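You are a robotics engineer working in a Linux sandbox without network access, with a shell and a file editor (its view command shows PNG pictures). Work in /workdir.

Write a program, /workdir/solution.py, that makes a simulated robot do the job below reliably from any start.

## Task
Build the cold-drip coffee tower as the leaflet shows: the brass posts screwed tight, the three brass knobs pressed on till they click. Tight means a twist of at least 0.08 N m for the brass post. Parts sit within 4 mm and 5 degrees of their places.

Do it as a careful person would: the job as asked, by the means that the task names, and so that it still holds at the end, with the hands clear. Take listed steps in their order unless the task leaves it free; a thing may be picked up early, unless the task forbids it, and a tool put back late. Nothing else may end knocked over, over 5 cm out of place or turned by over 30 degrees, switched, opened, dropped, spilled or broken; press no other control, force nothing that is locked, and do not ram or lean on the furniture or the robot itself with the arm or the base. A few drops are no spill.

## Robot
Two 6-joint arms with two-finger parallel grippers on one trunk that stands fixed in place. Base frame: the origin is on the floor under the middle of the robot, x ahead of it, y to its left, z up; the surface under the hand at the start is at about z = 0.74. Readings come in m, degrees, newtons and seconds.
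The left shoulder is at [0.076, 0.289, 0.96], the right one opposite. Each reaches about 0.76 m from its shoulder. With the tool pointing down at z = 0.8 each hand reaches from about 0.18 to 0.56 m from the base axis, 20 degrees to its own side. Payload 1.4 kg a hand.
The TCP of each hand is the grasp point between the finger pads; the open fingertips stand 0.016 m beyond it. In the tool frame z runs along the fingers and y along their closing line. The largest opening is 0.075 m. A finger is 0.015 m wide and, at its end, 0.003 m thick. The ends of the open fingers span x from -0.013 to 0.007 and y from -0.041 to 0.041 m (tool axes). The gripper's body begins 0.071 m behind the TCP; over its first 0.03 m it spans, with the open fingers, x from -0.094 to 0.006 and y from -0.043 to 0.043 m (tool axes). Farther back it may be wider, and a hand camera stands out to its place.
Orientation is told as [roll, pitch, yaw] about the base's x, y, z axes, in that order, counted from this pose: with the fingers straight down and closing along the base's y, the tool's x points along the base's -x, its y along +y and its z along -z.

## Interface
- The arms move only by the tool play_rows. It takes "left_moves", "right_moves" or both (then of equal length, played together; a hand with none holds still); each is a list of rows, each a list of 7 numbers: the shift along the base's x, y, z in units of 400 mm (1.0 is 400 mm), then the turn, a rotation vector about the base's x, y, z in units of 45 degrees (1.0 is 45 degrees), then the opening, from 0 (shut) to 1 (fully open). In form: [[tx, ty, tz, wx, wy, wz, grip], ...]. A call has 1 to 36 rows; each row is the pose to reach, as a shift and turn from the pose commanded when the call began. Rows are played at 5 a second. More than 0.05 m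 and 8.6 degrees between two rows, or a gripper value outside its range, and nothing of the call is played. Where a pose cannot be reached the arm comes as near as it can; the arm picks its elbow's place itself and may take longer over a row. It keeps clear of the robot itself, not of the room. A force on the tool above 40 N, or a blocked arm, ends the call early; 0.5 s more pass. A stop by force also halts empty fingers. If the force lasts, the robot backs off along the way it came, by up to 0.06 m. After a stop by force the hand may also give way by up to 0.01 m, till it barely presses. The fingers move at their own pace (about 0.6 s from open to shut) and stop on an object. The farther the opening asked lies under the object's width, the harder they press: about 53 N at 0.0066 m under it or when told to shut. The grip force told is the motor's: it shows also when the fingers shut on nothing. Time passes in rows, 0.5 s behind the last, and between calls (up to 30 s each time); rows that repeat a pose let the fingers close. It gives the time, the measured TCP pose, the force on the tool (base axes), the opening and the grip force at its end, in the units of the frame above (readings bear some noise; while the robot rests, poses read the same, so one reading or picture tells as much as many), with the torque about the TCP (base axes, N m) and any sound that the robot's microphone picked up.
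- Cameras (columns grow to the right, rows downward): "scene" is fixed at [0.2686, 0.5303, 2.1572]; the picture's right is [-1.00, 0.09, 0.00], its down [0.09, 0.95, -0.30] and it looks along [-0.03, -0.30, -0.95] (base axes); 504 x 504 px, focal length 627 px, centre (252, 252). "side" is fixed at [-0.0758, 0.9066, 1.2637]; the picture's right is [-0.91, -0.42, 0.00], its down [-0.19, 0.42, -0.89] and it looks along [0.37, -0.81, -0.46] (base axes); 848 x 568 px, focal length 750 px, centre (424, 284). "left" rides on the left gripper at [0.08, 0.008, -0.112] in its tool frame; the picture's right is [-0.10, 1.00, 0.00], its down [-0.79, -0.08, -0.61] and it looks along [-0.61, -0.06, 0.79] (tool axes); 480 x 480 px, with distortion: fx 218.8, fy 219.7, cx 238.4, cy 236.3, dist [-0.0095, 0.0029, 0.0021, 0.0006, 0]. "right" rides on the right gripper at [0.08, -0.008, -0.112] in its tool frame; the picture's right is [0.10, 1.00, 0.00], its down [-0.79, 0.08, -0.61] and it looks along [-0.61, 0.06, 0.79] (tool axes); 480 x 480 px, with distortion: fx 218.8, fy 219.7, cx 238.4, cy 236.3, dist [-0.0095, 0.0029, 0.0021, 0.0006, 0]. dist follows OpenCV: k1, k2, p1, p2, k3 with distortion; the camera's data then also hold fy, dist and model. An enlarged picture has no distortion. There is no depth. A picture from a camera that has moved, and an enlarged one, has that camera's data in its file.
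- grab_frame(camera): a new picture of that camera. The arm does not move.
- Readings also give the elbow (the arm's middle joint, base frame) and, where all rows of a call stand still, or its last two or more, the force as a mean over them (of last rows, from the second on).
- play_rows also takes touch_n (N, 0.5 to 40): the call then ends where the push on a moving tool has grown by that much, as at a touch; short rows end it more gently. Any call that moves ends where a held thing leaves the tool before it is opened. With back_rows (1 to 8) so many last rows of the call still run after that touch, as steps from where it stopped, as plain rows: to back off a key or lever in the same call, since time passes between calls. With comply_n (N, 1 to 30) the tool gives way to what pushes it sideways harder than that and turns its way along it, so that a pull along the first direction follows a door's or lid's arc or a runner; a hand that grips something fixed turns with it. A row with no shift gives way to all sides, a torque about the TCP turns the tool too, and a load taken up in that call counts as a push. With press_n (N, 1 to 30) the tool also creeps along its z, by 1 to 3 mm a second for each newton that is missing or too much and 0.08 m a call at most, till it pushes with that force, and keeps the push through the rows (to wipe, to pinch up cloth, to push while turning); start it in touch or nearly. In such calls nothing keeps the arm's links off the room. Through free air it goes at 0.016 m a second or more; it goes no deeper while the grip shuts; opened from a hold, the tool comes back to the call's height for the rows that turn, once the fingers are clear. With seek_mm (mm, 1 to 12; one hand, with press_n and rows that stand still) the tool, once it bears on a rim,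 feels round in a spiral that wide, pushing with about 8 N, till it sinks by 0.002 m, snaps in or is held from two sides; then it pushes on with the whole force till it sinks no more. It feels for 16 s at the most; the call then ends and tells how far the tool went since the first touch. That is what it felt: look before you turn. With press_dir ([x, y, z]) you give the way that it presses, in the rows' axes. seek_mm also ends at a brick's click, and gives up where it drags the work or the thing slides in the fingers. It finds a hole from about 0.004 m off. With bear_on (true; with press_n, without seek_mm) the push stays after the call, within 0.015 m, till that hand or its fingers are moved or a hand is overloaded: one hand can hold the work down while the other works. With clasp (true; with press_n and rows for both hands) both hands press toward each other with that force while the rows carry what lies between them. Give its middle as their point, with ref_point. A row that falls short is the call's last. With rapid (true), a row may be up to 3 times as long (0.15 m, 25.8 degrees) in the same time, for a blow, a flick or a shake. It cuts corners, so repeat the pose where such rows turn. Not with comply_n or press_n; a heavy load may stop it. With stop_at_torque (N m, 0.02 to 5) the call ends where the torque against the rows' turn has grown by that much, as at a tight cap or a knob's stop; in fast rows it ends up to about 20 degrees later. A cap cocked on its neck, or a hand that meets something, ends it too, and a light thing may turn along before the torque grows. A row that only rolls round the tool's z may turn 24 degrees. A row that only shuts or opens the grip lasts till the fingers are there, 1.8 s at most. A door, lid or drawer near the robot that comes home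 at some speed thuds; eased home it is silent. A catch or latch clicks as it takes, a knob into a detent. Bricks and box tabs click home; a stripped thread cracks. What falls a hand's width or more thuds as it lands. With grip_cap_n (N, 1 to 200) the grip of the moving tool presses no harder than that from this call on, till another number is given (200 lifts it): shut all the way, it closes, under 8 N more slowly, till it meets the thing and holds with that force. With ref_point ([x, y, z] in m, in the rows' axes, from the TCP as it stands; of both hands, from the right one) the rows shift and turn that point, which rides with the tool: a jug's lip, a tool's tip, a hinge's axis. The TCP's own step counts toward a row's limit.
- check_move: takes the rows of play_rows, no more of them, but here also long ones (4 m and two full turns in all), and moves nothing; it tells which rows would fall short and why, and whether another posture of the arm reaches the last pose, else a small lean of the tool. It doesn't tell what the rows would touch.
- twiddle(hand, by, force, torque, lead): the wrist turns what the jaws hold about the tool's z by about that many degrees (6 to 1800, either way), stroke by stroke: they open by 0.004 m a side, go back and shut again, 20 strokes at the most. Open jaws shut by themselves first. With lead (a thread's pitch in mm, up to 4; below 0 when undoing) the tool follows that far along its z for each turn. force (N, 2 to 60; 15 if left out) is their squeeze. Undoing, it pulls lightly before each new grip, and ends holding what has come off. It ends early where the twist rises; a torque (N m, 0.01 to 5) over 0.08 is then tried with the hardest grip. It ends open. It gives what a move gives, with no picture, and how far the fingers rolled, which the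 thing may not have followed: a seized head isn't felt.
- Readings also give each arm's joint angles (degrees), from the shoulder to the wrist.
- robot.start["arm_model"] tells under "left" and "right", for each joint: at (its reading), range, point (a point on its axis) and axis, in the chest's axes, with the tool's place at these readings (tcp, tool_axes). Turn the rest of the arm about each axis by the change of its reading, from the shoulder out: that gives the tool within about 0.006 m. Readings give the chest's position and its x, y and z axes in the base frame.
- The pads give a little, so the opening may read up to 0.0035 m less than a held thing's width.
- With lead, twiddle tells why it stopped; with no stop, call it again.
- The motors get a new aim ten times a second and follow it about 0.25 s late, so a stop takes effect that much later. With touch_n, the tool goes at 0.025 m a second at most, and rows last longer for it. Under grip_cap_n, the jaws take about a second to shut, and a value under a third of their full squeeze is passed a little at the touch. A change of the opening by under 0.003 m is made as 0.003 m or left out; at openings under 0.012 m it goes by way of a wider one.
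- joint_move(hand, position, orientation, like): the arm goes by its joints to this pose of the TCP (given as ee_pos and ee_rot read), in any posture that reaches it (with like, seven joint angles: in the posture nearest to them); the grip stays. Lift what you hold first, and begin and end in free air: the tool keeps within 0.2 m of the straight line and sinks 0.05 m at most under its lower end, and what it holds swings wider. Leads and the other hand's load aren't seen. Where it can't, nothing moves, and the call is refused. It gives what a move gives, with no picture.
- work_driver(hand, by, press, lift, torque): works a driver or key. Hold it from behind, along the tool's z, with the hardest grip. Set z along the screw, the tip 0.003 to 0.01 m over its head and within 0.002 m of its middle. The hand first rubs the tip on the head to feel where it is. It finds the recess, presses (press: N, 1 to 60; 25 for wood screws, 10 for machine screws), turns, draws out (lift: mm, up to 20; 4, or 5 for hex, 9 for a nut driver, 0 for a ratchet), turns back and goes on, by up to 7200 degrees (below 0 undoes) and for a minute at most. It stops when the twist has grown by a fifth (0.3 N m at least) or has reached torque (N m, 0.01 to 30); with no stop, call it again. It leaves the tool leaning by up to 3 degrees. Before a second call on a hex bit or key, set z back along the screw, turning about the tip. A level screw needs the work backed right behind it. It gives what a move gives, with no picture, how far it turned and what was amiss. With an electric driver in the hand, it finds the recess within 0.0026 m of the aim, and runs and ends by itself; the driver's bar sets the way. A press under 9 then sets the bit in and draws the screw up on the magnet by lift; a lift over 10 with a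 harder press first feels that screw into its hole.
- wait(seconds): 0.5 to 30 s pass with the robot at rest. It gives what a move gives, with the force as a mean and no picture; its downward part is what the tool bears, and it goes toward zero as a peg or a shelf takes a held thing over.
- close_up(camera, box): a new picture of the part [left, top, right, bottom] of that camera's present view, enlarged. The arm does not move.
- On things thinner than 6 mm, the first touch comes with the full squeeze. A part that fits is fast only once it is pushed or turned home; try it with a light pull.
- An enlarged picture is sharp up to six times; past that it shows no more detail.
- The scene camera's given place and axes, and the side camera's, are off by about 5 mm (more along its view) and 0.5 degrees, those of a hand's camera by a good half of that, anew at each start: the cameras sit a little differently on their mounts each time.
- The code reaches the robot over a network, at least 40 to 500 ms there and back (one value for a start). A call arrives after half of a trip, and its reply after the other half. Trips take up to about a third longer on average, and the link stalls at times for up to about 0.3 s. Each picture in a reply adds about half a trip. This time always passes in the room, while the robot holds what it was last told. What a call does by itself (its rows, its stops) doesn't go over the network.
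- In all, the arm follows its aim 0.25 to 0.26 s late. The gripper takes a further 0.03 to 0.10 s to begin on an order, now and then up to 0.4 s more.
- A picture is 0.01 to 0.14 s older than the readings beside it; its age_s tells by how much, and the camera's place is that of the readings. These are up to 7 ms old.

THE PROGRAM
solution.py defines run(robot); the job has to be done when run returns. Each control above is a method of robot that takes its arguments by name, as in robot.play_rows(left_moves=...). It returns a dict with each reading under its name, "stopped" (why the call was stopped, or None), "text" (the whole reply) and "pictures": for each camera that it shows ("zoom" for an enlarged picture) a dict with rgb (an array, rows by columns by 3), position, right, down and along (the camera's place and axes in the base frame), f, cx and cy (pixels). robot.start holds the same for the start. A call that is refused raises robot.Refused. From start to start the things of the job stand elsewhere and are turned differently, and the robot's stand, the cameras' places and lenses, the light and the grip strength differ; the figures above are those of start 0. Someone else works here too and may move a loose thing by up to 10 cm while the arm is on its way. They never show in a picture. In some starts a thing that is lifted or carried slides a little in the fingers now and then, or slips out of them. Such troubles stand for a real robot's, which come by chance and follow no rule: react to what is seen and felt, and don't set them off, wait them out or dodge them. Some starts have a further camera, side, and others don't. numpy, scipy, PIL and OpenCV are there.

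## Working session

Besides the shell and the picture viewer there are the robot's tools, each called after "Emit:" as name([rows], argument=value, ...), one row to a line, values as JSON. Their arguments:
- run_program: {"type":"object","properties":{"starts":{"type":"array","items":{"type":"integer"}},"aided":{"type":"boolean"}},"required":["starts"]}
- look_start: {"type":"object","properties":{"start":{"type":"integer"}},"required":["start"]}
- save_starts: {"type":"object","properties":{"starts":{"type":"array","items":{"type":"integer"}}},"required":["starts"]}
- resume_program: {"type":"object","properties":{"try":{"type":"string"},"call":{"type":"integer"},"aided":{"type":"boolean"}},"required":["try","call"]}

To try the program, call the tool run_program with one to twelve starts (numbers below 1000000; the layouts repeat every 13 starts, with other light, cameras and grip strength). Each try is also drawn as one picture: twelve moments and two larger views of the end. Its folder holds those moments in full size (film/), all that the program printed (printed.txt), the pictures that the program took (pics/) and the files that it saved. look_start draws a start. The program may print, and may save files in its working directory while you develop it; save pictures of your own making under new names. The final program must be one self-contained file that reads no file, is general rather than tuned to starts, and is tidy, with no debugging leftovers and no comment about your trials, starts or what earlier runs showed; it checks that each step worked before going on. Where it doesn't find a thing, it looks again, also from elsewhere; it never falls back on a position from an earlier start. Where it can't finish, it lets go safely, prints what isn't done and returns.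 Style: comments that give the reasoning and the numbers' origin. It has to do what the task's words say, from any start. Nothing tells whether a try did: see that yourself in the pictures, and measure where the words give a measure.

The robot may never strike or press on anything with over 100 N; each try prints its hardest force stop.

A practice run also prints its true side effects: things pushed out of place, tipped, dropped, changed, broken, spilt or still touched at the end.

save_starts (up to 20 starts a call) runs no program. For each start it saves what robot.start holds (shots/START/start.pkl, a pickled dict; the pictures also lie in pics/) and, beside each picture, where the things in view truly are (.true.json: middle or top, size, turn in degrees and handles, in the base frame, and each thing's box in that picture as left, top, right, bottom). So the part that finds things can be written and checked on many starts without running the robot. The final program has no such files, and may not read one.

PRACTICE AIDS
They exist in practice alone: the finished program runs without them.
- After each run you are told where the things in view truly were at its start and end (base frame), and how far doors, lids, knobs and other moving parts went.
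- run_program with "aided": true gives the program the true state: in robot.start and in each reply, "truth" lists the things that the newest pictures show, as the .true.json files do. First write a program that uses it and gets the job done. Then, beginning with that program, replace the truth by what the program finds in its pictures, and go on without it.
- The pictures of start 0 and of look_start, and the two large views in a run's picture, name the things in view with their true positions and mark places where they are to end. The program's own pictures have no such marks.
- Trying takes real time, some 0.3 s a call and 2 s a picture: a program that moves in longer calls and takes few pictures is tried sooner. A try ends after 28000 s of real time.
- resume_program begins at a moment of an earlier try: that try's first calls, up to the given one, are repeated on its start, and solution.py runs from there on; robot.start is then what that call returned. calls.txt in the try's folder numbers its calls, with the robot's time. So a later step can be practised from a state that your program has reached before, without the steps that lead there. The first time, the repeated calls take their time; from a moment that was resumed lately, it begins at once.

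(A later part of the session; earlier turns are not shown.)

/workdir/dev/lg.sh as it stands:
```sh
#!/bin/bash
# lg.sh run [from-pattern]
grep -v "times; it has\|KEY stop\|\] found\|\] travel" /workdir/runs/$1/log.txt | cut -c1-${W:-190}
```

```bash
cd /workdir; ls runs/016_start4 | head -40; dev/lg.sh 016_start4 | sed -n 1,200p | cut -c1-170
```

```text
calls.txt
cams.pkl
ck01_104.pkl
ck02_177.pkl
ck03_258.pkl
ck04_325.pkl
ck05_345.pkl
ck06_366.pkl
ck07_390.pkl
ck08_414.pkl
ck09_498.pkl
ck10_519.pkl
ck11_542.pkl
ck12_569.pkl
ck13_592.pkl
ck14_614.pkl
ck15_641.pkl
ck16_664.pkl
dbg
film
film.png
first.pkl
log.txt
pics
printed.txt
solution.py
[29 63] calibrated left [ 1.36  1.29  1.7   2.44 13.72  2.33  1.6   1.76] [-10.96   3.04  -1.21] [-0.65 -0.52 -0.61 -5.05 -1.23 -0.39] [ 3.19  1.01  4.42 -0.15 -0.12 -0.0
[49 122] calibrated right [1.27 1.85 2.4  1.33 1.28 1.89 1.87 0.89 1.25] [25.68  3.92 -1.8 ] [ 0.47 -1.17  0.72  1.93  2.73  3.7 ] [ 1.75  1.1  -0.42 -0.1   0.12  0.02] [
[104 166] ==== checkpoint 01
[104 166] PICK brass post right cost 0.18 tilt 23 tip 66 [413.16  99.01 754.  ]
[107 196] locate brass post 0.65 162 [ 1.01 -3.75  0.12  0.13  0.2  -0.  ]
[111 201]   settle 0.6889268174630433
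[112 202]   gripped F [-2.3 -2.5 -0.4] M [ 0.03 -0.07 -0.01] w 14.1 g 54
[113 204]   lifted F [-1.2 -1.2 -2.3] M [ 0.09 -0.03  0.03] w 14.1 g 54
[116 209]   held brass post 0.76 126 [-0.22  1.02  0.06 -0.46 -0.09 -0.  ]
[116 209]   tower 0.83 282 [-0.98  0.39 -0.81  0.08 -0.   -0.25]
[122 215]   settle 0.7 land [-0.69 -0.53 11.  ] dip [-0.3  -0.31  9.79]
[123 216]    down [1.35 2.19 7.5 ] F [ 6.3  5.6 -0.8] M [-0.06  0.1   0.04] w 13.9 g 54
[124 217]    down [1.88 2.78 3.48] F [-3.6 -2.  -0.4] M [-0.08  0.22  0.07] w 13.9 g 54
[127 220]   tower 0.83 251 [ 0.83 -0.18 -0.21  0.05 -0.06  0.2 ]
[127 220] INSPECT brass post 0.73 163 [ 0.55 -1.2   2.03  0.57  0.4  -0.  ]
[127 220] TIGHTEN right 7.499999999999999 220.00000000000003
[129 228]   tower 0.76 270 [ 0.28 -1.02  0.35  0.1  -0.14  0.26]
[131 231]   tower 0.77 192 [-0.14  1.03 -0.31  0.17 -0.06 -0.03]
[134 240]   stroke 220 lag [ 0.05 -0.47  0.69  0.09 -0.31  0.38] F [-2.6 -1.3  0. ] M [ 0.   -0.01  0.08] w 14.2 g 29
[137 245]   tower 0.77 192 [ 0.24  0.83  0.52  0.18 -0.02  0.18]
[141 255]   stroke 440 lag [-0.18 -0.39  0.56  0.37 -0.38  0.6 ] F [6.3 4.6 1.6] M [-0.13 -0.06  0.05] w 14.1 g 28
[144 260]   tower 0.77 194 [ 0.46 -0.31  0.53  0.15 -0.06 -0.07]
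[146 269]   stroke 660 lag [ 0.06 -0.32  0.51  0.48 -0.36  0.58] F [5.5 3.2 2.5] M [-0.18  0.12  0.06] w 14.1 g 29
[149 273]   tower 0.77 196 [-0.24  0.17  0.36  0.17 -0.03 -0.04]
[151 282]   stroke 880 lag [ 0.26 -0.47  0.79  0.05 -0.27  0.52] F [8.5 4.  0.6] M [-0.22  0.11  0.09] w 14.1 g 28
[154 287]   tower 0.76 190 [-0.26  0.18  0.27  0.17  0.01 -0.02]
[157 296]   stroke 1100 lag [ 0.21 -0.5   0.73  0.18 -0.33  0.75] F [5.7 3.  0.6] M [-0.14 -0.15  0.08] w 14.2 g 30
[160 301]   tower 0.77 195 [ 0.05 -0.21  0.3   0.16  0.02 -0.04]
[163 310]   stroke 1320 lag [ 0.18 -0.27  0.32  0.67 -0.4   0.68] F [6.1 2.7 1.1] M [-0.15  0.07  0.08] w 14.2 g 29
[165 312]   proof lag [ 0.29  0.44  0.24  0.63 -0.3   0.34] F [8.4 3.4 0.6] M [-0.2   0.42  0.09] w 13.9 g 54
[168 318]   tower 0.76 186 [ 0.03 -0.68  0.46  0.12 -0.07 -0.07]
[172 328]   stroke 1540 lag [ 0.09 -0.5   0.8   0.28 -0.7   1.2 ] F [8.3 2.6 1.4] M [-0.11  0.11  0.25] w 14.1 g 30
[174 331]   proof lag [ 0.28  0.23  0.51  0.4  -0.7   1.93] F [-1.3 -3.3  1.1] M [-0.04  0.05  0.32] w 13.9 g 54
[177 334]   tower 0.82 300 [-1.42  0.84  0.57  0.2   0.09 -0.34]
[177 334] INSPECT brass post 0.73 147 [-1.46  0.31 -2.52  0.38 -0.08 -0.  ]
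[177 334] ==== checkpoint 02
[177 334] PICK brass post left cost 0.24 tilt 23 tip 52 [433.5  147.28 754.  ]
[180 349] locate brass post 0.74 158 [-3.9  -2.16 -1.43  0.13 -0.06  0.  ]
[183 353]   settle 0.36426379005618964
[184 354]   gripped F [ 0.6 -0.2 -0.7] M [0.   0.05 0.03] w 13.9 g 54
[185 357]   lifted F [-0.2  0.3 -3.1] M [-0.04 -0.04 -0.03] w 14.1 g 55
[188 361]   held brass post 0.77 87 [ 0.64 -0.27 -0.46  0.11 -0.14  0.  ]
[188 361]   tower 0.8 268 [ 0.99  0.02 -0.64  0.02  0.   -0.09]
[194 368]   settle 0.5 land [-0.14  0.36 11.  ] dip [-0.13  0.32  8.95]
[195 369]    down [ 0.3  -0.55  4.43] F [ 4.7 -2.6 -2.1] M [-0.11  0.1  -0.02] w 14.1 g 54
[198 372]   tower 0.77 361 [ 0.04  0.14 -0.48 -0.02  0.05 -0.09]
[198 372] INSPECT brass post 0.77 163 [-0.14 -0.01  3.82  0.08 -0.1  -0.  ]
[198 372] TIGHTEN right 7.499999999999999 220.00000000000003
[202 391]   tower 0.76 429 [-0.47 -2.91 -0.05  0.2  -0.35  0.16]
[206 395]   tower 0.74 427 [ 1.53  1.19  0.06  0.21 -0.37  0.12]
[210 406]   stroke 220 lag [ 0.27 -0.53  0.75  0.14 -0.42  0.55] F [4.  3.4 2. ] M [-0.2  -0.05  0.06] w 14.1 g 30
[213 411]   tower 0.73 426 [ 0.33  0.17  0.93  0.12 -0.24  0.24]
[217 421]   stroke 440 lag [ 0.19 -0.41  0.55  0.14 -0.27  0.35] F [3.8 2.3 0.8] M [-0.01 -0.09  0.06] w 14.1 g 28
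[220 426]   tower 0.75 406 [-0.51 -0.09  1.05  0.16 -0.25 -0.01]
[225 438]   stroke 660 lag [-0.17 -0.42  0.62  0.09 -0.25  0.46] F [4.4 3.  2.1] M [-0.12 -0.17  0.  ] w 14.1 g 28
[228 443]   tower 0.73 428 [ 0.38  0.39  0.92  0.16 -0.3   0.04]
[231 452]   stroke 880 lag [ 0.11 -0.55  0.84 -0.08 -0.34  0.59] F [-1.9 -0.6  0.1] M [ 0.04 -0.1   0.06] w 14.2 g 30
[234 458]   tower 0.74 412 [ 0.3  -0.08  0.93  0.09 -0.27  0.1 ]
[237 467]   stroke 1100 lag [ 0.21 -0.26  0.34  0.45 -0.23  0.5 ] F [3.6 2.5 1.5] M [-0.11 -0.11  0.11] w 14.2 g 29
[240 472]   tower 0.75 405 [-0.2  -0.2   1.2   0.14 -0.33  0.04]
[243 482]   stroke 1320 lag [ 0.06 -0.62  1.03 -0.2  -0.3   0.64] F [ 3.3  1.7 -1. ] M [-0.01 -0.04  0.07] w 14.1 g 28
[245 484]   proof lag [ 0.32 -0.25  0.29  0.59 -0.37  0.53] F [5.1 3.7 1.9] M [-0.08  0.13  0.06] w 13.8 g 54
[248 489]   tower 0.75 413 [ 0.14  0.22  1.16  0.15 -0.24  0.06]
[253 500]   stroke 1540 lag [-0.22 -0.1  -0.03  0.85 -0.8   1.26] F [5.9 3.9 1.8] M [-0.07 -0.04  0.21] w 14.1 g 30
[255 503]   proof lag [ 0.14 -0.16  0.21  0.93 -0.43  1.74] F [8.2 5.8 1.8] M [-0.19  0.2   0.24] w 13.8 g 54
[258 506]   tower 0.79 289 [-0.33  0.52  0.68  0.22  0.07  0.12]
[258 506] INSPECT brass post 0.75 147 [-1.86 -0.15 -1.64  0.13  0.24 -0.  ]
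[258 506] ==== checkpoint 03
[258 506] PICK brass post left cost 0.15 tilt 23 tip 66 [453.58 195.77 754.  ]
[261 521] locate brass post 0.71 159 [-4.45 -1.16 -1.45  0.27 -0.09  0.  ]
[264 525]   settle 0.2340789823935681
[265 526]   gripped F [-0.2  0.1  0.6] M [ 0.   -0.06  0.  ] w 13.9 g 54
[266 528]   lifted F [-1.1  1.  -3.3] M [-0.05 -0.06 -0.02] w 13.9 g 54
[269 535]   held brass post 0.81 124 [ 1.02 -0.75 -1.31 -0.25  0.46  0.  ]
[269 535]   tower 0.78 588 [-1.1   0.95  0.23  0.19  0.19 -0.29]
[272 539]   settle 0.6 land [-0.15  0.55 11.  ] dip [0.15 0.16 5.8 ]
[273 540]    down [ 0.41 -2.25  3.79] F [ 7.6 -8.5 -1. ] M [ 0.22  0.25 -0.01] w 13.9 g 54
[276 543]   tower 0.78 555 [-1.25  0.21  1.12  0.04  0.24  0.73]
[276 543] INSPECT brass post 0.75 162 [-1.08 -0.42  1.86  0.25 -0.45 -0.  ]
[276 543] TIGHTEN right 7.499999999999999 220.00000000000003
[280 562]   tower 0.75 535 [ 2.78 -0.05 -0.38  0.13 -0.22  0.38]
[283 566]   tower 0.77 503 [ 0.14  0.44  0.42  0.14 -0.17 -0.02]
[285 574]   stroke 220 lag [ 0.06 -0.36  0.36  0.45 -0.34  0.39] F [5.6 3.6 0.6] M [-0.08 -0.02  0.03] w 14.1 g 29
[288 580]   tower 0.77 505 [-0.59  0.3   0.74  0.13 -0.16 -0.28]
[291 589]   stroke 440 lag [ 0.07 -0.35  0.42  0.27 -0.48  0.26] F [6.1 2.7 0.7] M [-0.17  0.09  0.04] w 14.1 g 29
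[294 594]   tower 0.77 503 [-0.17  0.35  0.48  0.15 -0.07  0.09]
[296 603]   stroke 660 lag [ 0.08 -0.54  0.63  0.16 -0.34  0.63] F [ 0.8 -1.5 -0.2] M [ 0.01 -0.12  0.07] w 14.2 g 29
[299 608]   tower 0.77 501 [ 0.25 -0.14  0.72  0.11 -0.11 -0.29]
[301 617]   stroke 880 lag [ 0.19 -0.61  0.75 -0.13 -0.25  0.53] F [ 2.8  0.8 -0.9] M [-0.07 -0.13  0.04] w 14.1 g 30
[304 622]   tower 0.76 506 [-1.07 -0.12  0.71  0.18 -0.15 -0.21]
[306 631]   stroke 1100 lag [ 0.13 -0.56  0.66  0.11 -0.49  0.45] F [4.1 1.9 1.2] M [-0.15 -0.04  0.07] w 14.1 g 28
[309 636]   tower 0.77 504 [ 0.2  -0.08  0.71  0.14 -0.15  0.03]
[312 645]   stroke 1320 lag [-0.2  -0.39  0.35  0.44 -0.45  0.66] F [3.  2.1 1.8] M [-0.16 -0.19  0.06] w 14.1 g 29
[314 648]   proof lag [ 0.15  0.17  0.52  0.43 -0.3   0.55] F [2.7 1.2 2.6] M [-0.05 -0.11  0.09] w 13.8 g 54
[317 653]   tower 0.77 503 [ 1.05  0.51  0.81  0.1  -0.16  0.03]
[320 663]   stroke 1540 lag [ 0.17 -0.49  0.68  0.04 -0.8   1.42] F [1.5 0.2 0. ] M [-0.01 -0.07  0.22] w 14.1 g 29
[322 665]   proof lag [ 0.22  0.17  0.05  0.45 -0.74  1.55] F [-0.6 -2.3 -0.5] M [ 0.   -0.02  0.26] w 13.8 g 54
[325 668]   tower 0.75 565 [-0.33  0.73  0.12  0.24  0.04 -0.07]
[325 668] INSPECT brass post 0.64 147 [-0.55 -0.02 -1.45  0.03 -0.25  0.  ]
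[325 668] ==== checkpoint 04
[325 668] PICK carafe right cost 0.74 tilt 30 tip 33 [ 596.56 -438.26  740.  ]
[327 677] locate carafe 0.53 290 [-5.52 -1.06 -1.99 -0.24  0.11 -0.  ]
[331 681]   settle 0.8548712028188652
[332 682]   gripped F [ 3.1 -0.7 -0.6] M [0.   0.01 0.03] w 58.6 g 0
[333 684]   lifted F [-0.7 -0.7 -2.1] M [-0.01 -0.08  0.04] w 57.3 g 26
[335 692]   held carafe 0.57 295 [ 0.16  0.09  1.34 -0.68  0.24  0.  ]
[335 692]   tower 0.73 632 [-1.41 -1.97 -0.42  0.07 -0.01 -0.39]
[337 695]   held carafe 0.41 295 [ 0.12  0.18 -0.09  0.24 -0.09 -0.  ]
[337 695]   tower 0.71 396 [-0.38  0.76 -0.13  0.06  0.06 -0.08]
[342 700]   settle 0.5 land [ 0.02 -0.21  5.  ] dip [-0.58 -0.12  1.3 ]
[345 703]   tower 0.71 476 [ 0.69 -0.04  0.39  0.03  0.06  0.06]
[345 703] INSPECT carafe 0.59 243 [-0.7   0.59 -0.54 -0.05 -0.08 -0.  ]
[345 703] ==== checkpoint 05
[345 703] PICK dark shelf left cost 0.28 tilt 30 tip 2 [608.01 132.3  740.  ]
[348 719] locate dark shelf 0.76 241 [-2.23  1.84 -4.58  0.27  0.09  0.17]
[354 725]   settle 1.0626356950515614
[355 726]   gripped F [-5.3  1.3 -0.3] M [-0.01 -0.04 -0.02] w 20.6 g 55
[356 728]   lifted F [-0.4  0.8 -2.4] M [-0.05 -0.02  0.  ] w 20.6 g 54
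[359 735]   held dark shelf 0.78 195 [ 1.17 -0.83  0.16  0.95  0.38  1.56]
[359 735]   tower 0.66 504 [ 0.33  0.59 -0.57  0.07  0.05  0.13]
[361 738]   settle 0.6 land [-0.    0.16 22.  ] dip [-0.15  0.45 16.5 ]
[362 739]    down [ 0.1  -0.36  6.75] F [ 4.8 -3.2  0.3] M [ 0.09  0.01 -0.01] w 20.5 g 55
[363 741]    down [ 0.23 -0.99 -0.32] F [-0.3  0.8  2.6] M [0.1  0.08 0.01] w 20.5 g 54
[366 743]   tower 0.7 381 [-0.48 -0.46 -0.39  0.08  0.11  0.04]
[366 743] INSPECT dark shelf 0.77 196 [-0.52  0.58 -0.09 -0.06  0.08 -0.18]
[366 743] ==== checkpoint 06
[366 743] PICK cup right cost 0.15 tilt 23 tip 30 [ 502.25 -188.05  740.  ]
[369 759] locate cup 0.55 330 [-4.62 -0.1  -1.55 -0.15  0.12 -0.  ]
[375 765]   settle 0.4350903109448326
[376 766]   gripped F [-2.  -0.7 -0.5] M [ 0.01 -0.13 -0.06] w 58.2 g 0
[377 768]   lifted F [-1.2 -1.4 -3.6] M [ 0.04 -0.07  0.01] w 55.4 g 26
[380 775]   held cup 0.57 278 [-0.01  0.08  1.09 -0.51  0.3   0.  ]
[380 775]   tower 0.64 402 [-0.34 -1.17 -1.2  -0.18 -0.19 -0.18]
[385 780]   settle 0.7 land [ 0.18  0.52 18.  ] dip [-1.47 -0.47 11.13]
[386 782]    down [-1.68  0.52  3.43] F [ 3.7  3.2 -0.1] M [-0.06  0.   -0.05] w 55.4 g 26
[387 783]    down [-1.95  0.71  1.04] F [-1.4 -0.9  2. ] M [-0.05  0.06  0.01] w 55.4 g 26
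[390 785]   tower 0.61 383 [ 0.21 -0.02 -0.2  -0.24 -0.04  0.13]
[390 785] INSPECT cup 0.61 262 [0.02 2.07 0.44 0.26 0.16 0.  ]
[390 785] ==== checkpoint 07
[390 785] PICK screen right cost 0.22 tilt 30 tip 7 [ 630.61 -164.01  740.  ]
[392 793] locate screen 0.59 106 [-6.9  -2.1  -0.68 -0.03 -0.08 -0.  ]
[396 797]   settle 1.0261487612526456
[397 798]   gripped F [ 0.4 -0.3 -1.2] M [ 0.02 -0.02  0.  ] w 11.4 g 54
[398 799]   lifted F [-1.4  0.1 -4. ] M [ 0.01 -0.09  0.  ] w 11.4 g 54
[401 806]   held screen 0.64 76 [-0.02  0.01 -0.11  0.09 -0.81 -0.  ]
[401 806]   tower 0.53 642 [-1.16 -0.2  -1.24 -0.55  0.09 -0.18]
[404 810]   settle 0.4 land [ 0.29  0.12 12.  ] dip [ 2.08  1.94 13.32]
[405 812]    down [ 2.88  2.55 13.87] F [5.3 3.  1.3] M [ 0.    0.09 -0.02] w 11.4 g 54
[407 812]   held screen 0.59 77 [ 0.14  0.01  0.1  -0.24 -0.5  -0.  ]
[407 812]   tower 0.46 663 [ 0.83 -0.18 -0.25 -0.27 -0.11  0.04]
[410 816]   settle 0.6 land [-0.46 -0.26 12.  ] dip [-1.39 -0.96  4.53]
[411 818]    down [-0.32  1.49  1.26] F [3.3 3.  1.5] M [-0.01  0.05 -0.07] w 11.4 g 54
[414 820]   tower 0.47 681 [-0.02  0.34 -0.46 -0.11  0.44 -0.52]
[414 820] INSPECT screen 0.67 109 [ 0.68 -0.78  0.77  0.05 -0.39 -0.  ]
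[414 820] ==== checkpoint 08
[414 820] PICK black post right cost 0.24 tilt 23 tip 50 [360.73 116.86 754.  ]
[416 828] locate black post 0.75 140 [2.03 0.1  0.5  0.09 0.21 0.  ]
[422 834]   settle 0.7889397703357129
[423 835]   gripped F [-1.  -1.6  0. ] M [0.02 0.01 0.02] w 13.6 g 54
[424 837]   lifted F [-3.8 -4.8 -2.6] M [ 0.07 -0.06  0.06] w 13.6 g 54
[427 845]   held black post 0.83 105 [ 0.    1.53  0.17 -0.95 -0.01 -0.  ]
[427 845]   tower 0.51 604 [-1.1   1.14 -0.06  0.33  0.58 -0.21]
[431 850]   settle 0.5 land [ 0.39 -0.12 12.  ] dip [-0.13  0.81  9.37]
[432 851]    down [ 0.26  1.21 10.09] F [4.5 1.5 2.1] M [-0.05  0.13 -0.05] w 13.6 g 55
[434 852]   held black post 0.83 105 [ 0.01 -0.14 -0.15 -0.29  0.05  0.  ]
[434 852]   tower 0.52 587 [ 0.05  0.7  -0.86  0.4   0.74  0.21]
[439 857]   settle 0.8 land [ 0.03  0.68 12.  ] dip [-0.77  0.35  9.84]
[440 858]    down [-0.19  0.71 10.63] F [4.5 1.9 3.2] M [0.01 0.1  0.05] w 13.6 g 54
[442 859]   held black post 0.82 105 [ 0.12  0.03 -0.08 -0.11 -0.04  0.  ]
[442 859]   tower 0.52 585 [ 0.26 -0.52 -0.8   0.26  0.69 -0.12]
[444 862]   settle 0.6 land [-0.26  0.12 12.  ] dip [-0.33  0.06  9.5 ]
[445 863]    down [ 0.02  0.64 10.47] F [4.3 3.1 3.3] M [-0.05  0.11  0.05] w 13.6 g 54
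[447 864]   held black post 0.83 105 [ 0.05  0.2  -0.13 -0.22  0.05 -0.  ]
[447 864]   tower 0.51 586 [ 0.1   0.62 -0.88  0.32  0.62 -0.07]
[449 867]   settle 0.4 land [ 0.23  0.28 12.  ] dip [0.43 0.52 9.37]
[450 868]    down [ 0.87  1.15 10.39] F [6.1 3.6 2.5] M [-0.08  0.08  0.08] w 13.6 g 54
[452 869]   held black post 0.82 105 [ 0.04 -0.05  0.04 -0.01 -0.05 -0.  ]
[452 869]   tower 0.52 586 [ 0.04 -0.34 -0.66  0.3   0.66  0.05]
[457 874]   settle 0.4 land [-0.13  0.15 12.  ] dip [0.25 0.38 9.39]
[458 876]    down [0.53 0.4  9.99] F [4.4 1.8 2.5] M [-0.09  0.11  0.01] w 13.6 g 54
[460 876]   held black post 0.83 105 [ 0.01 -0.03 -0.01 -0.11  0.03  0.  ]
[460 876]   tower 0.52 586 [-0.16  0.28 -0.49  0.36  0.72 -0.01]
[466 883]   settle 0.8 land [ 0.44  0.24 12.  ] dip [-0.34 -0.13  9.06]
[467 884]    down [0.3  1.34 9.65] F [2.9 2.3 1.3] M [-0.11  0.03  0.05] w 13.6 g 54
[469 885]   held black post 0.83 105 [ 0.05 -0.01  0.08  0.06 -0.06  0.  ]
[469 885]   tower 0.52 586 [ 0.31 -0.46 -0.62  0.28  0.6  -0.13]
[473 889]   settle 0.5 land [ 0.46  0.26 12.  ] dip [0.26 0.65 9.02]
[474 890]    down [0.51 0.67 9.69] F [3.9 1.9 2.5] M [-0.03  0.06 -0.04] w 13.6 g 54
[476 892]   held black post 0.82 105 [ 0.09  0.22  0.01  0.07 -0.03 -0.  ]
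[476 892]   tower 0.52 586 [-1.46  0.16 -0.93  0.4   0.84  0.17]
[478 894]   settle 0.5 land [-0.21  0.33 12.  ] dip [-0.36  0.22  9.47]
[479 896]    down [0.68 1.59 9.83] F [3.6 3.  4. ] M [-0.04  0.12  0.06] w 13.6 g 54
[481 897]   held black post 0.81 105 [-0.09 -0.01  0.07 -0.06  0.05  0.  ]
[481 897]   tower 0.51 588 [ 1.11 -1.02  0.17  0.15  0.58 -0.23]
[483 900]   settle 0.5 land [ 0.23 -0.07 12.  ] dip [-0.28 -0.32  8.05]
[484 901]    down [-0.08 -0.44  8.62] F [4.1 2.6 4.5] M [-0.13  0.13 -0.05] w 13.6 g 54
[486 902]   held black post 0.82 105 [ 0.05 -0.14  0.12  0.03 -0.03 -0.  ]
[486 902]   tower 0.53 584 [-1.17  0.63 -0.09  0.31  0.89  0.12]
[493 909]   settle 0.7 land [-0.15  0.63 12.  ] dip [-0.8   0.35  8.6 ]
[494 910]    down [1.36 1.88 2.63] F [2.4 1.9 0.6] M [-0.09  0.04  0.02] w 13.6 g 54
```

View /workdir/runs/016_start4/film.png

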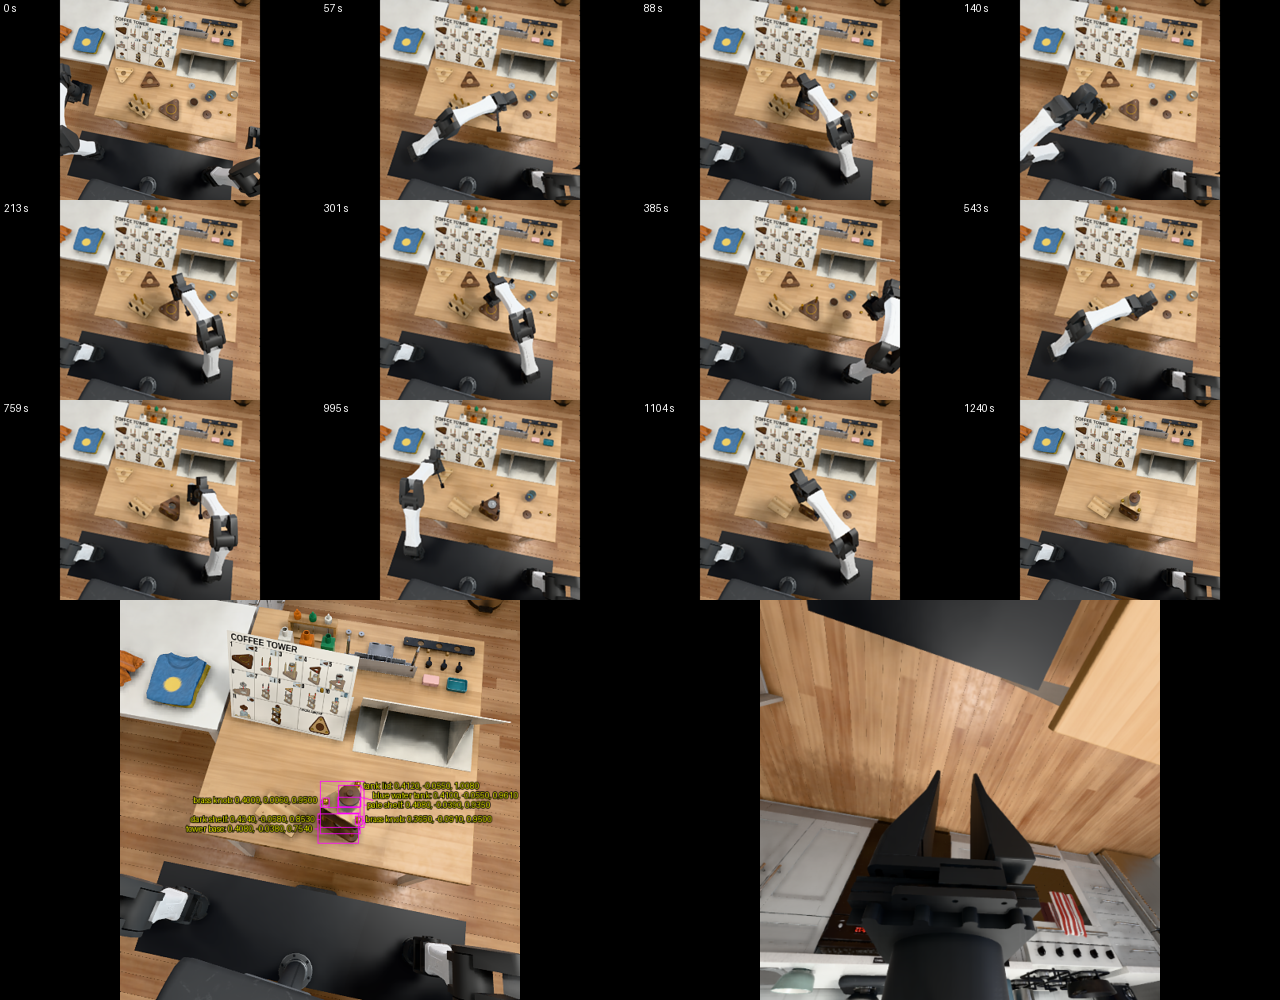

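```bash
cd /workdir; dev/lg.sh 016_start4 | sed -n 201,400p | cut -c1-150; cat dev/mont.py; cat dev/lib.py | head -60
```

```text
[495 912]    down [ 1.26  2.07 -1.05] F [-6.8 -5.4 -3.6] M [ 0.01 -0.05  0.03] w 13.8 g 54
[498 914]   tower 0.51 538 [ 0.61  0.19 -0.74  0.45  0.69  0.16]
[498 914] INSPECT black post 0.75 125 [ 0.16 -1.84 -2.07  0.78 -0.54 -0.  ]
[498 914] ==== checkpoint 09
[498 914] PICK black post left cost 0.31 tilt 30 tip 50 [380.58 165.39 754.  ]
[501 929] locate black post 0.81 141 [-1.72  0.47 -1.01  0.22 -0.03  0.  ]
[504 933]   settle 0.9473609045288504
[505 934]   gripped F [-2.7  0.9 -0.4] M [ 0.01 -0.05  0.  ] w 13.9 g 54
[506 936]   lifted F [-0.7  1.1 -3.2] M [-0.07 -0.07 -0.05] w 13.9 g 54
[509 942]   held black post 0.69 108 [ 0.69 -0.59 -0.83  0.33  0.17  0.  ]
[509 942]   tower 0.53 738 [ 2.67 -1.13 -0.96 -0.09  0.54  0.77]
[515 948]   settle 0.8 land [ 0.27 -0.2  12.  ] dip [ 0.09 -0.06  5.66]
[516 949]    down [ 0.4  -1.34  0.85] F [ 5.8 -5.4  3.5] M [ 0.12  0.   -0.01] w 13.8 g 54
[519 952]   tower 0.54 723 [ 0.54  0.42 -0.84 -0.08  0.45  0.1 ]
[519 952] INSPECT black post 0.7 127 [-1.12 -0.5   0.75  0.18 -0.38  0.  ]
[519 952] ==== checkpoint 10
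[519 952] PICK black post left cost 0.37 tilt 30 tip 50 [400.61 213.89 754.  ]
[521 959] locate black post 0.81 140 [-3.02  0.66 -1.26  0.14 -0.    0.  ]
[524 963]   settle 0.3622984644680933
[525 964]   gripped F [-3.6  0.7 -0.4] M [-0.03 -0.06  0.04] w 13.8 g 54
[526 966]   lifted F [-0.2  0.3 -2.9] M [-0.04 -0.1   0.05] w 13.8 g 54
[529 973]   held black post 0.83 106 [ 2.03 -0.44 -0.99  0.01  0.61  0.  ]
[529 973]   tower 0.52 1069 [ 0.36 -1.82  0.4   0.28  0.12  0.41]
[538 982]   settle 0.9 land [ 0.11 -0.36 12.  ] dip [-0.47 -0.2   5.39]
[539 984]    down [-1.29 -2.27 -0.19] F [ 5.3 -6.8  1.3] M [ 0.12 -0.03 -0.02] w 13.8 g 54
[542 986]   tower 0.5 890 [-0.84  2.1   0.25  0.39  0.   -0.25]
[542 986] INSPECT black post 0.8 125 [-0.95 -0.26 -0.96 -0.2  -0.12  0.  ]
[542 986] ==== checkpoint 11
[542 986] PICK pale shelf left cost 0.41 tilt 30 tip 2 [628.22 330.67 740.  ]
[544 996] locate pale shelf 0.67 226 [ 0.72  3.7  -4.75  0.37 -0.21  0.11]
[550 1001]   settle 1.186380906116395
[551 1003]   gripped F [-4.   0.7 -0.2] M [-0.09 -0.15 -0.06] w 25.9 g 54
[552 1004]   lifted F [-0.5 -1.1 -2.3] M [0.04 0.03 0.03] w 25.6 g 54
[555 1013]   held pale shelf 0.79 183 [ 1.33 -0.53 -0.86  1.83 -0.66 -0.29]
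[555 1013]   tower 0.57 532 [-0.25 -0.92 -1.16  0.14 -0.19 -0.47]
[564 1022]   settle 1.0 land [-0.16 -0.05 18.  ] dip [-0.21  0.32 10.37]
[565 1024]    down [ 0.46 -2.12  1.93] F [ 5.5 -4.7  1.7] M [ 0.05  0.05 -0.03] w 25.6 g 54
[566 1025]    down [ 1.36 -2.09  1.16] F [ 6.4 -5.1  1.8] M [0.08 0.05 0.01] w 25.6 g 54
[569 1027]   tower 0.57 352 [0.67 0.14 0.06 0.12 0.01 0.21]
[569 1027] INSPECT pale shelf 0.69 180 [-0.27 -0.13 -0.34 -0.02  0.15  0.5 ]
[569 1027] ==== checkpoint 12
[569 1027] PICK knob right cost 0.21 tilt 23 tip 3 [ 476.13 -380.54  740.  ]
[573 1044] locate knob 0.53 71 [-6.27  0.44 -0.19 -0.02  0.01  0.  ]
[576 1047]   settle 0.7850370736847327
[577 1048]   gripped F [-1.5  0.5  0.5] M [-0.05 -0.07  0.  ] w 17.0 g 54
[578 1049]   lifted F [-0.7  0.7 -2.7] M [ 0.05 -0.08 -0.03] w 17.0 g 54
[581 1056]   held knob 0.6 54 [ 1.29 -0.3   0.05 -0.29  0.14 -0.  ]
[581 1056]   tower 0.63 364 [-2.14 -0.51 -0.16  0.12  0.03  0.35]
[584 1060]   settle 0.7 land [0.27 0.03 8.  ] dip [-0.15 -0.21  2.39]
[585 1062]   push 8 z -0.8 F [2.  1.5 6.2] M [-0.01 -0.01  0.01] w 17.0 g 53
[586 1063]   push 14 z -1.8 F [ 5.1  2.7 11.3] M [-0.03  0.02  0.01] w 17.0 g 54
[587 1064]   push 20 z -3.6 F [-0.3 -0.5 14.6] M [ 0.01 -0.02 -0.02] w 17.0 g 54
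[588 1065] !! KEY heard snap
[588 1065]   push 26 z -6.2 F [ 0.1  1.  19. ] M [ 0.06 -0.05  0.01] w 16.8 g 54
[589 1066]   push 32 z -10.9 F [-1.2 -1.  23.5] M [ 0.17 -0.15 -0.02] w 16.8 g 53
[592 1068]   tower 0.62 351 [ 0.37  0.96 -0.55  0.23  0.02 -0.12]
[592 1068] INSPECT knob 0.6 54 [-0.12 -0.14 -0.47 -0.31  0.31  0.  ]
[592 1068] ==== checkpoint 13
[592 1068] PICK knob right cost 0.17 tilt 23 tip 3 [ 469.68 -435.28  740.  ]
[594 1076] locate knob 0.53 71 [-6.54 -0.18 -0.04 -0.02  0.01  0.  ]
[599 1081]   settle 0.8010984996770618
[600 1083]   gripped F [-0.2 -0.2  0.4] M [-0.01 -0.02 -0.01] w 17.0 g 54
[601 1084]   lifted F [-0.6 -0.4 -2.4] M [-0.02 -0.08  0.  ] w 17.0 g 54
[604 1093]   held knob 0.61 55 [ 1.33 -0.27  0.2  -0.31  0.09  0.  ]
[604 1093]   tower 0.64 467 [ 1.21 -1.43  1.01  0.02 -0.16 -0.34]
[606 1096]   settle 0.6 land [0.23 0.12 8.  ] dip [ 0.86  0.72 -0.07]
[607 1097]   push 8 z -1.9 F [-0.9 -2.1  4.5] M [ 0.   -0.04 -0.01] w 16.8 g 54
[608 1098]   push 14 z -3.0 F [-3.8 -2.8  7.3] M [ 0.05 -0.05  0.  ] w 16.8 g 53
[609 1100] !! KEY heard snap
[609 1100]   push 20 z -5.3 F [ 0.6  2.4 15.4] M [ 0.01  0.05 -0.04] w 16.8 g 54
[610 1100]   push 26 z -6.5 F [-1.5 -1.3 18.4] M [ 0.11 -0.08  0.04] w 16.8 g 54
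[611 1102]   push 32 z -10.4 F [ 1.2  1.8 24.9] M [ 0.08 -0.07  0.01] w 16.8 g 54
[614 1104]   tower 0.59 432 [ 0.24  0.49 -0.09  0.25 -0.11  0.1 ]
[614 1104] INSPECT knob 0.6 54 [-0.17 -0.12 -0.61 -0.36 -0.13 -0.  ]
[614 1104] ==== checkpoint 14
[614 1104] PICK knob left cost 0.66 tilt 45 tip 3 [601.48 -19.66 740.  ]
[618 1123] locate knob 0.56 71 [-0.97 -5.49 -2.04 -0.   -0.   -0.  ]
[621 1127]   settle 0.49469096007498914
[622 1128]   gripped F [-5.5  3.4  1.3] M [-0.05 -0.01  0.  ] w 16.5 g 54
[623 1129]   lifted F [-1.3  0.1 -2.9] M [-0.04 -0.07  0.02] w 16.5 g 54
[626 1137]   held knob 0.59 49 [ 0.29 -0.69 -0.62 -0.09  0.26  0.  ]
[626 1137]   tower 0.51 865 [ 0.93 -0.01  0.69  0.05  0.09  0.71]
[630 1142]   settle 0.7 land [-0.33  0.32  8.  ] dip [-0.04  0.12  1.53]
[631 1143]   push 8 z 0.7 F [-2.5  2.3  5.8] M [-0.1  -0.11 -0.03] w 16.5 g 54
[632 1144]   push 14 z -0.6 F [ 0.   0.6 11.5] M [-0.12 -0.16 -0.01] w 16.5 g 54
[633 1146] !! STOPPED play_rows stopped in row 2 (left hand): the arm was blocked; the commanded pose is now the measured one
[633 1146]   push 20 z 2.8 F [-0.6  1.6 -1. ] M [-0.07 -0.01  0.  ] w 16.5 g 54
[635 1149] !! STOPPED play_rows stopped in row 6 (left hand): the arm was blocked; the commanded pose is now the measured one
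[635 1149] !! KEY heard snap
[635 1149]   push 26 z -0.1 F [-1.   0.4  3.2] M [-0.07  0.05  0.04] w 16.5 g 54
[637 1152] !! STOPPED play_rows stopped in row 6 (left hand): the arm was blocked; the commanded pose is now the measured one
[637 1152]   push 32 z -0.3 F [-0.4  0.8  5.2] M [-0.06  0.11  0.02] w 16.5 g 53
[641 1155]   tower 0.53 700 [-0.49  0.55  0.64  0.04  0.11 -0.16]
[641 1155] INSPECT knob 0.53 55 [-0.67 -0.47 -0.41 -0.17 -0.11 -0.  ]
[641 1155] ==== checkpoint 15
[641 1155] PICK tank right cost 0.34 tilt 30 tip 52 [ 560.66 -288.    740.  ]
[644 1171] locate tank 0.51 317 [-4.25 -0.35 -1.9  -0.33  0.12  0.  ]
[652 1179]   settle 1.2223727760045142
[653 1180]   gripped F [-8.7 -0.9  0.1] M [ 0.04 -0.06 -0.02] w 56.0 g 27
[654 1182]   lifted F [-0.6  0.6 -4.1] M [-0.01 -0.07 -0.02] w 56.0 g 27
[657 1190]   held tank 0.51 273 [ 0.44 -1.64  0.83  0.2   0.31 -0.  ]
[657 1190]   tower 0.56 508 [-2.41 -1.96 -0.11 -0.11 -0.03 -0.37]
[660 1194]   settle 0.6 land [ 0.   -0.54 16.  ] dip [-0.21 -2.26  7.19]
[661 1195]    down [ 0.08 -2.16  0.23] F [5.6 3.8 3.5] M [-0.06  0.07  0.07] w 56.0 g 26
[664 1198]   tower 0.55 451 [-0.07  1.08 -0.81  0.06  0.    0.01]
[664 1198] INSPECT tank 0.59 203 [-1.98  0.35 -0.32 -0.05  0.14 -0.  ]
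[664 1198] ==== checkpoint 16
[664 1198] PICK lid right cost 0.28 tilt 30 tip 16 [ 441.58 -289.76  740.  ]
[666 1206] locate lid 0.53 157 [-4.18  0.27 -1.09 -0.1   0.03 -0.  ]
[671 1212]   settle 0.9755842020999437
[672 1213]   gripped F [-1.1 -0.4  2.4] M [0.   0.02 0.  ] w 16.6 g 54
[673 1214]   lifted F [-0.3  0.8 -3.2] M [ 0.01 -0.11  0.  ] w 16.6 g 54
[676 1223]   held lid 0.62 135 [ 0.71 -0.3   0.94  0.47 -0.23 -0.  ]
[676 1223]   tower 0.4 690 [ 0.28 -0.73 -0.2  -0.01 -0.02 -0.  ]
[681 1228]   settle 0.8 land [ 0.27 -0.63  7.  ] dip [ 1.   -1.39  1.16]
[684 1231]   tower 0.41 571 [-1.1  -0.02 -0.55  0.02  0.01 -0.01]
[684 1231] INSPECT lid 0.64 155 [-1.69 -0.87 -0.73 -0.25 -0.11 -0.  ]
import sys,cv2,numpy as np
# mont.py cols size files...
cols,size=int(sys.argv[1]),int(sys.argv[2]); ims=[]
for f in sys.argv[3:]:
    im=cv2.imread(f); s=size/max(im.shape[:2]); im=cv2.resize(im,None,fx=s,fy=s,interpolation=cv2.INTER_AREA if s<1 else cv2.INTER_CUBIC)[:size,:size]
    ims.append(np.pad(im,((0,size-im.shape[0]),(0,size-im.shape[1]),(0,0))))
ims+=[ims[0]*0]*(-len(ims)%cols)
cv2.imwrite('/workdir/pics/a.png',np.vstack([np.hstack(ims[i:i+cols]) for i in range(0,len(ims),cols)]))
import glob as _g
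for _f in sorted(_g.glob('/workdir/src/[a-z]_*.py'))+['/workdir/dev/hook.py']: exec(compile(open(_f).read(),_f,'exec'))
NAMES={'tower base':'base','glass carafe':'carafe','grounds cup':'cup','drip screen':'screen','blue water tank':'tank','tank lid':'lid','brass knob':'knob'}
def tpose(t):
    n=NAMES.get(t['name'],t['name']); T=upright((*t['centre'][:2],t['foot_top_z'][0]),(t['yaw']+90)*DEG)
    if n=='base' or 'shelf' in n: T=T@pose((-.015,0,0))
    return n,T
def mkview(rgb,focal,centre):
    return View(dict(rgb=rgb,f=focal[0],fy=focal[1],cx=centre[0]+.5,cy=centre[1]+.5,right=[1,0,0],down=[0,1,0],along=[0,0,1],position=[0,0,0]))
def fit_dims(make,par,items,rounds=4,spans=(1.2,.8,.5),free=None):
    """items: [view,T,leeway,prior]; par in mm"""
    names=free or list(par)
    for rd in range(rounds):
        A=np.eye(len(names))/2.**2; g=np.zeros(len(names)); S=make(**par); qs=[]
        for it in items:
            v,T,lee,prior=it[:4]
            f=v.refine(S,T,lee,spans=spans,prior=prior); it[1]=T=f.T; qs.append(f.score)
            P,W,u,n=v.edges(S,T); eye=inv(T)[:3,3]; P0=S.edges(eye)[0]
            idx=np.linalg.norm(P[:,None]-P0[None],axis=2).argmin(1)
            sc=v.focal[0]*MM/apply(T,P)[:,2]; sp=np.maximum(spans[0]*sc,1.5); r,st=v.nearest_edges(u,n,sp)
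            w=W*st**2/(4*((.15*sc)**2+.16))/(1+(2*r/sp)**2)**2
            Jp=np.stack([((v.pixels(apply(T@nudge(e*1e-5),P))-u)*n).sum(1)/1e-5 for e in np.eye(6)],1); cols=[]
            for k in names:
                P1=make(**dict(par,**{k:par[k]+1e-4})).edges(eye)[0]
                cols.append(((v.pixels(apply(T,P1[idx]))-u)*n).sum(1)/1e-4 if len(P1)==len(P0) else 0*r)
            Js=np.stack(cols,1); Pi=np.diag(1/np.array(lee)**2)
            Hi=np.linalg.inv(Jp.T@(Jp*w[:,None])+Pi); C=Js.T@(Jp*w[:,None])
            A+=Js.T@(Js*w[:,None])-C@Hi@C.T; g+=Js.T@(w*r)-C@Hi@(Jp.T@(w*r)-Pi@offset(prior,T))
        for k,x in zip(names,np.linalg.solve(A,g)): par[k]+=float(x)
    print({k:round(par[k],2) for k in names},'q',round(np.mean(qs),3),'sd',np.sqrt(np.diag(np.linalg.inv(A))))
    return par
import json
def loadpic(p):
    d=json.load(open(p+'.json')); d['rgb']=cv2.imread(p+'.png')[:,:,::-1].copy(); return d
def truth(n):
    out={}
    for m in (n%13,n%13+13):
        for f in _g.glob(f'/workdir/shots/{m}/pics/*.true.json'):
            t=json.load(open(f)); t=t if isinstance(t,list) else t['things']
            for x in t:
                k,T=tpose(x)
                if k in SHAPES: out[(k,*np.round(T[:2,3],2))]=(k,T)
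    res=[]
    for k,T in out.values():
        if not any(k==k2 and apart(T,T2)<.01 for k2,T2 in res): res.append((k,T))
    return res
def tiles(n):
    d=_g.glob(f'/workdir/runs/01[23]_start{n}')[0]
    return View(loadpic(d+'/pics/003_scene')),[View(loadpic(f[:-4])) for f in sorted(_g.glob(d+'/pics/0*_zoom.png'))[:8]]
def callpics(run):
    """call number -> picture dict"""
    import json
    calls=[int(l.split()[0]) for l in open(f'/workdir/runs/{run}/calls.txt') if 'close_up' in l]
    fs=sorted(_g.glob(f'/workdir/runs/{run}/pics/*_zoom.json'),key=lambda f:int(os.path.basename(f).split('_')[0]))
    assert len(calls)==len(fs),(len(calls),len(fs))
    def load(n):
        f=fs[calls.index(n)]; d=json.load(open(f)); d['rgb']=cv2.imread(f[:-4]+'png')[:,:,::-1].copy(); return View(d)
    return load
```

```bash
cd /workdir; python3 dev/mont.py 2 640 runs/016_start4/dbg/0427*.jpg runs/016_start4/dbg/0498*.jpg runs/016_start4/dbg/0401*.jpg runs/016_start4/dbg/0116*.jpg; ls runs/016_start4/dbg | tr '\n' ' ' | tail -c 1500
```

```text
 0234.pkl 0240.jpg 0240.pkl 0248.jpg 0248.pkl 0258.jpg 0258.pkl 0258b.jpg 0258b.pkl 0261.jpg 0261.pkl 0269.jpg 0269.pkl 0276.jpg 0276.pkl 0276b.jpg 0276b.pkl 0280.jpg 0280.pkl 0283.jpg 0283.pkl 0288.jpg 0288.pkl 0294.jpg 0294.pkl 0299.jpg 0299.pkl 0304.jpg 0304.pkl 0309.jpg 0309.pkl 0317.jpg 0317.pkl 0325.jpg 0325.pkl 0325b.jpg 0325b.pkl 0327.jpg 0327.pkl 0335.jpg 0335.pkl 0337.jpg 0337.pkl 0345.jpg 0345.pkl 0345b.jpg 0345b.pkl 0348.jpg 0348.pkl 0359.jpg 0359.pkl 0366.jpg 0366.pkl 0366b.jpg 0366b.pkl 0369.jpg 0369.pkl 0380.jpg 0380.pkl 0390.jpg 0390.pkl 0390b.jpg 0390b.pkl 0392.jpg 0392.pkl 0401.jpg 0401.pkl 0407.jpg 0407.pkl 0414.jpg 0414.pkl 0414b.jpg 0414b.pkl 0416.jpg 0416.pkl 0427.jpg 0427.pkl 0434.jpg 0434.pkl 0442.jpg 0442.pkl 0447.jpg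 0447.pkl 0452.jpg 0452.pkl 0460.jpg 0460.pkl 0469.jpg 0469.pkl 0476.jpg 0476.pkl 0481.jpg 0481.pkl 0486.jpg 0486.pkl 0498.jpg 0498.pkl 0498b.jpg 0498b.pkl 0501.jpg 0501.pkl 0509.jpg 0509.pkl 0519.jpg 0519.pkl 0519b.jpg 0519b.pkl 0521.jpg 0521.pkl 0529.jpg 0529.pkl 0542.jpg 0542.pkl 0542b.jpg 0542b.pkl 0544.jpg 0544.pkl 0555.jpg 0555.pkl 0569.jpg 0569.pkl 0569b.jpg 0569b.pkl 0573.jpg 0573.pkl 0581.jpg 0581.pkl 0592.jpg 0592.pkl 0592b.jpg 0592b.pkl 0594.jpg 0594.pkl 0604.jpg 0604.pkl 0614.jpg 0614.pkl 0614b.jpg 0614b.pkl 0618.jpg 0618.pkl 0626.jpg 0626.pkl 0641.jpg 0641.pkl 0641b.jpg 0641b.pkl 0644.jpg 0644.pkl 0657.jpg 0657.pkl 0664.jpg 0664.pkl 0664b.jpg 0664b.pkl 0666.jpg 0666.pkl 0676.jpg 0676.pkl 0684.jpg 0684.pkl 0684b.jpg 0684b.pkl 
```

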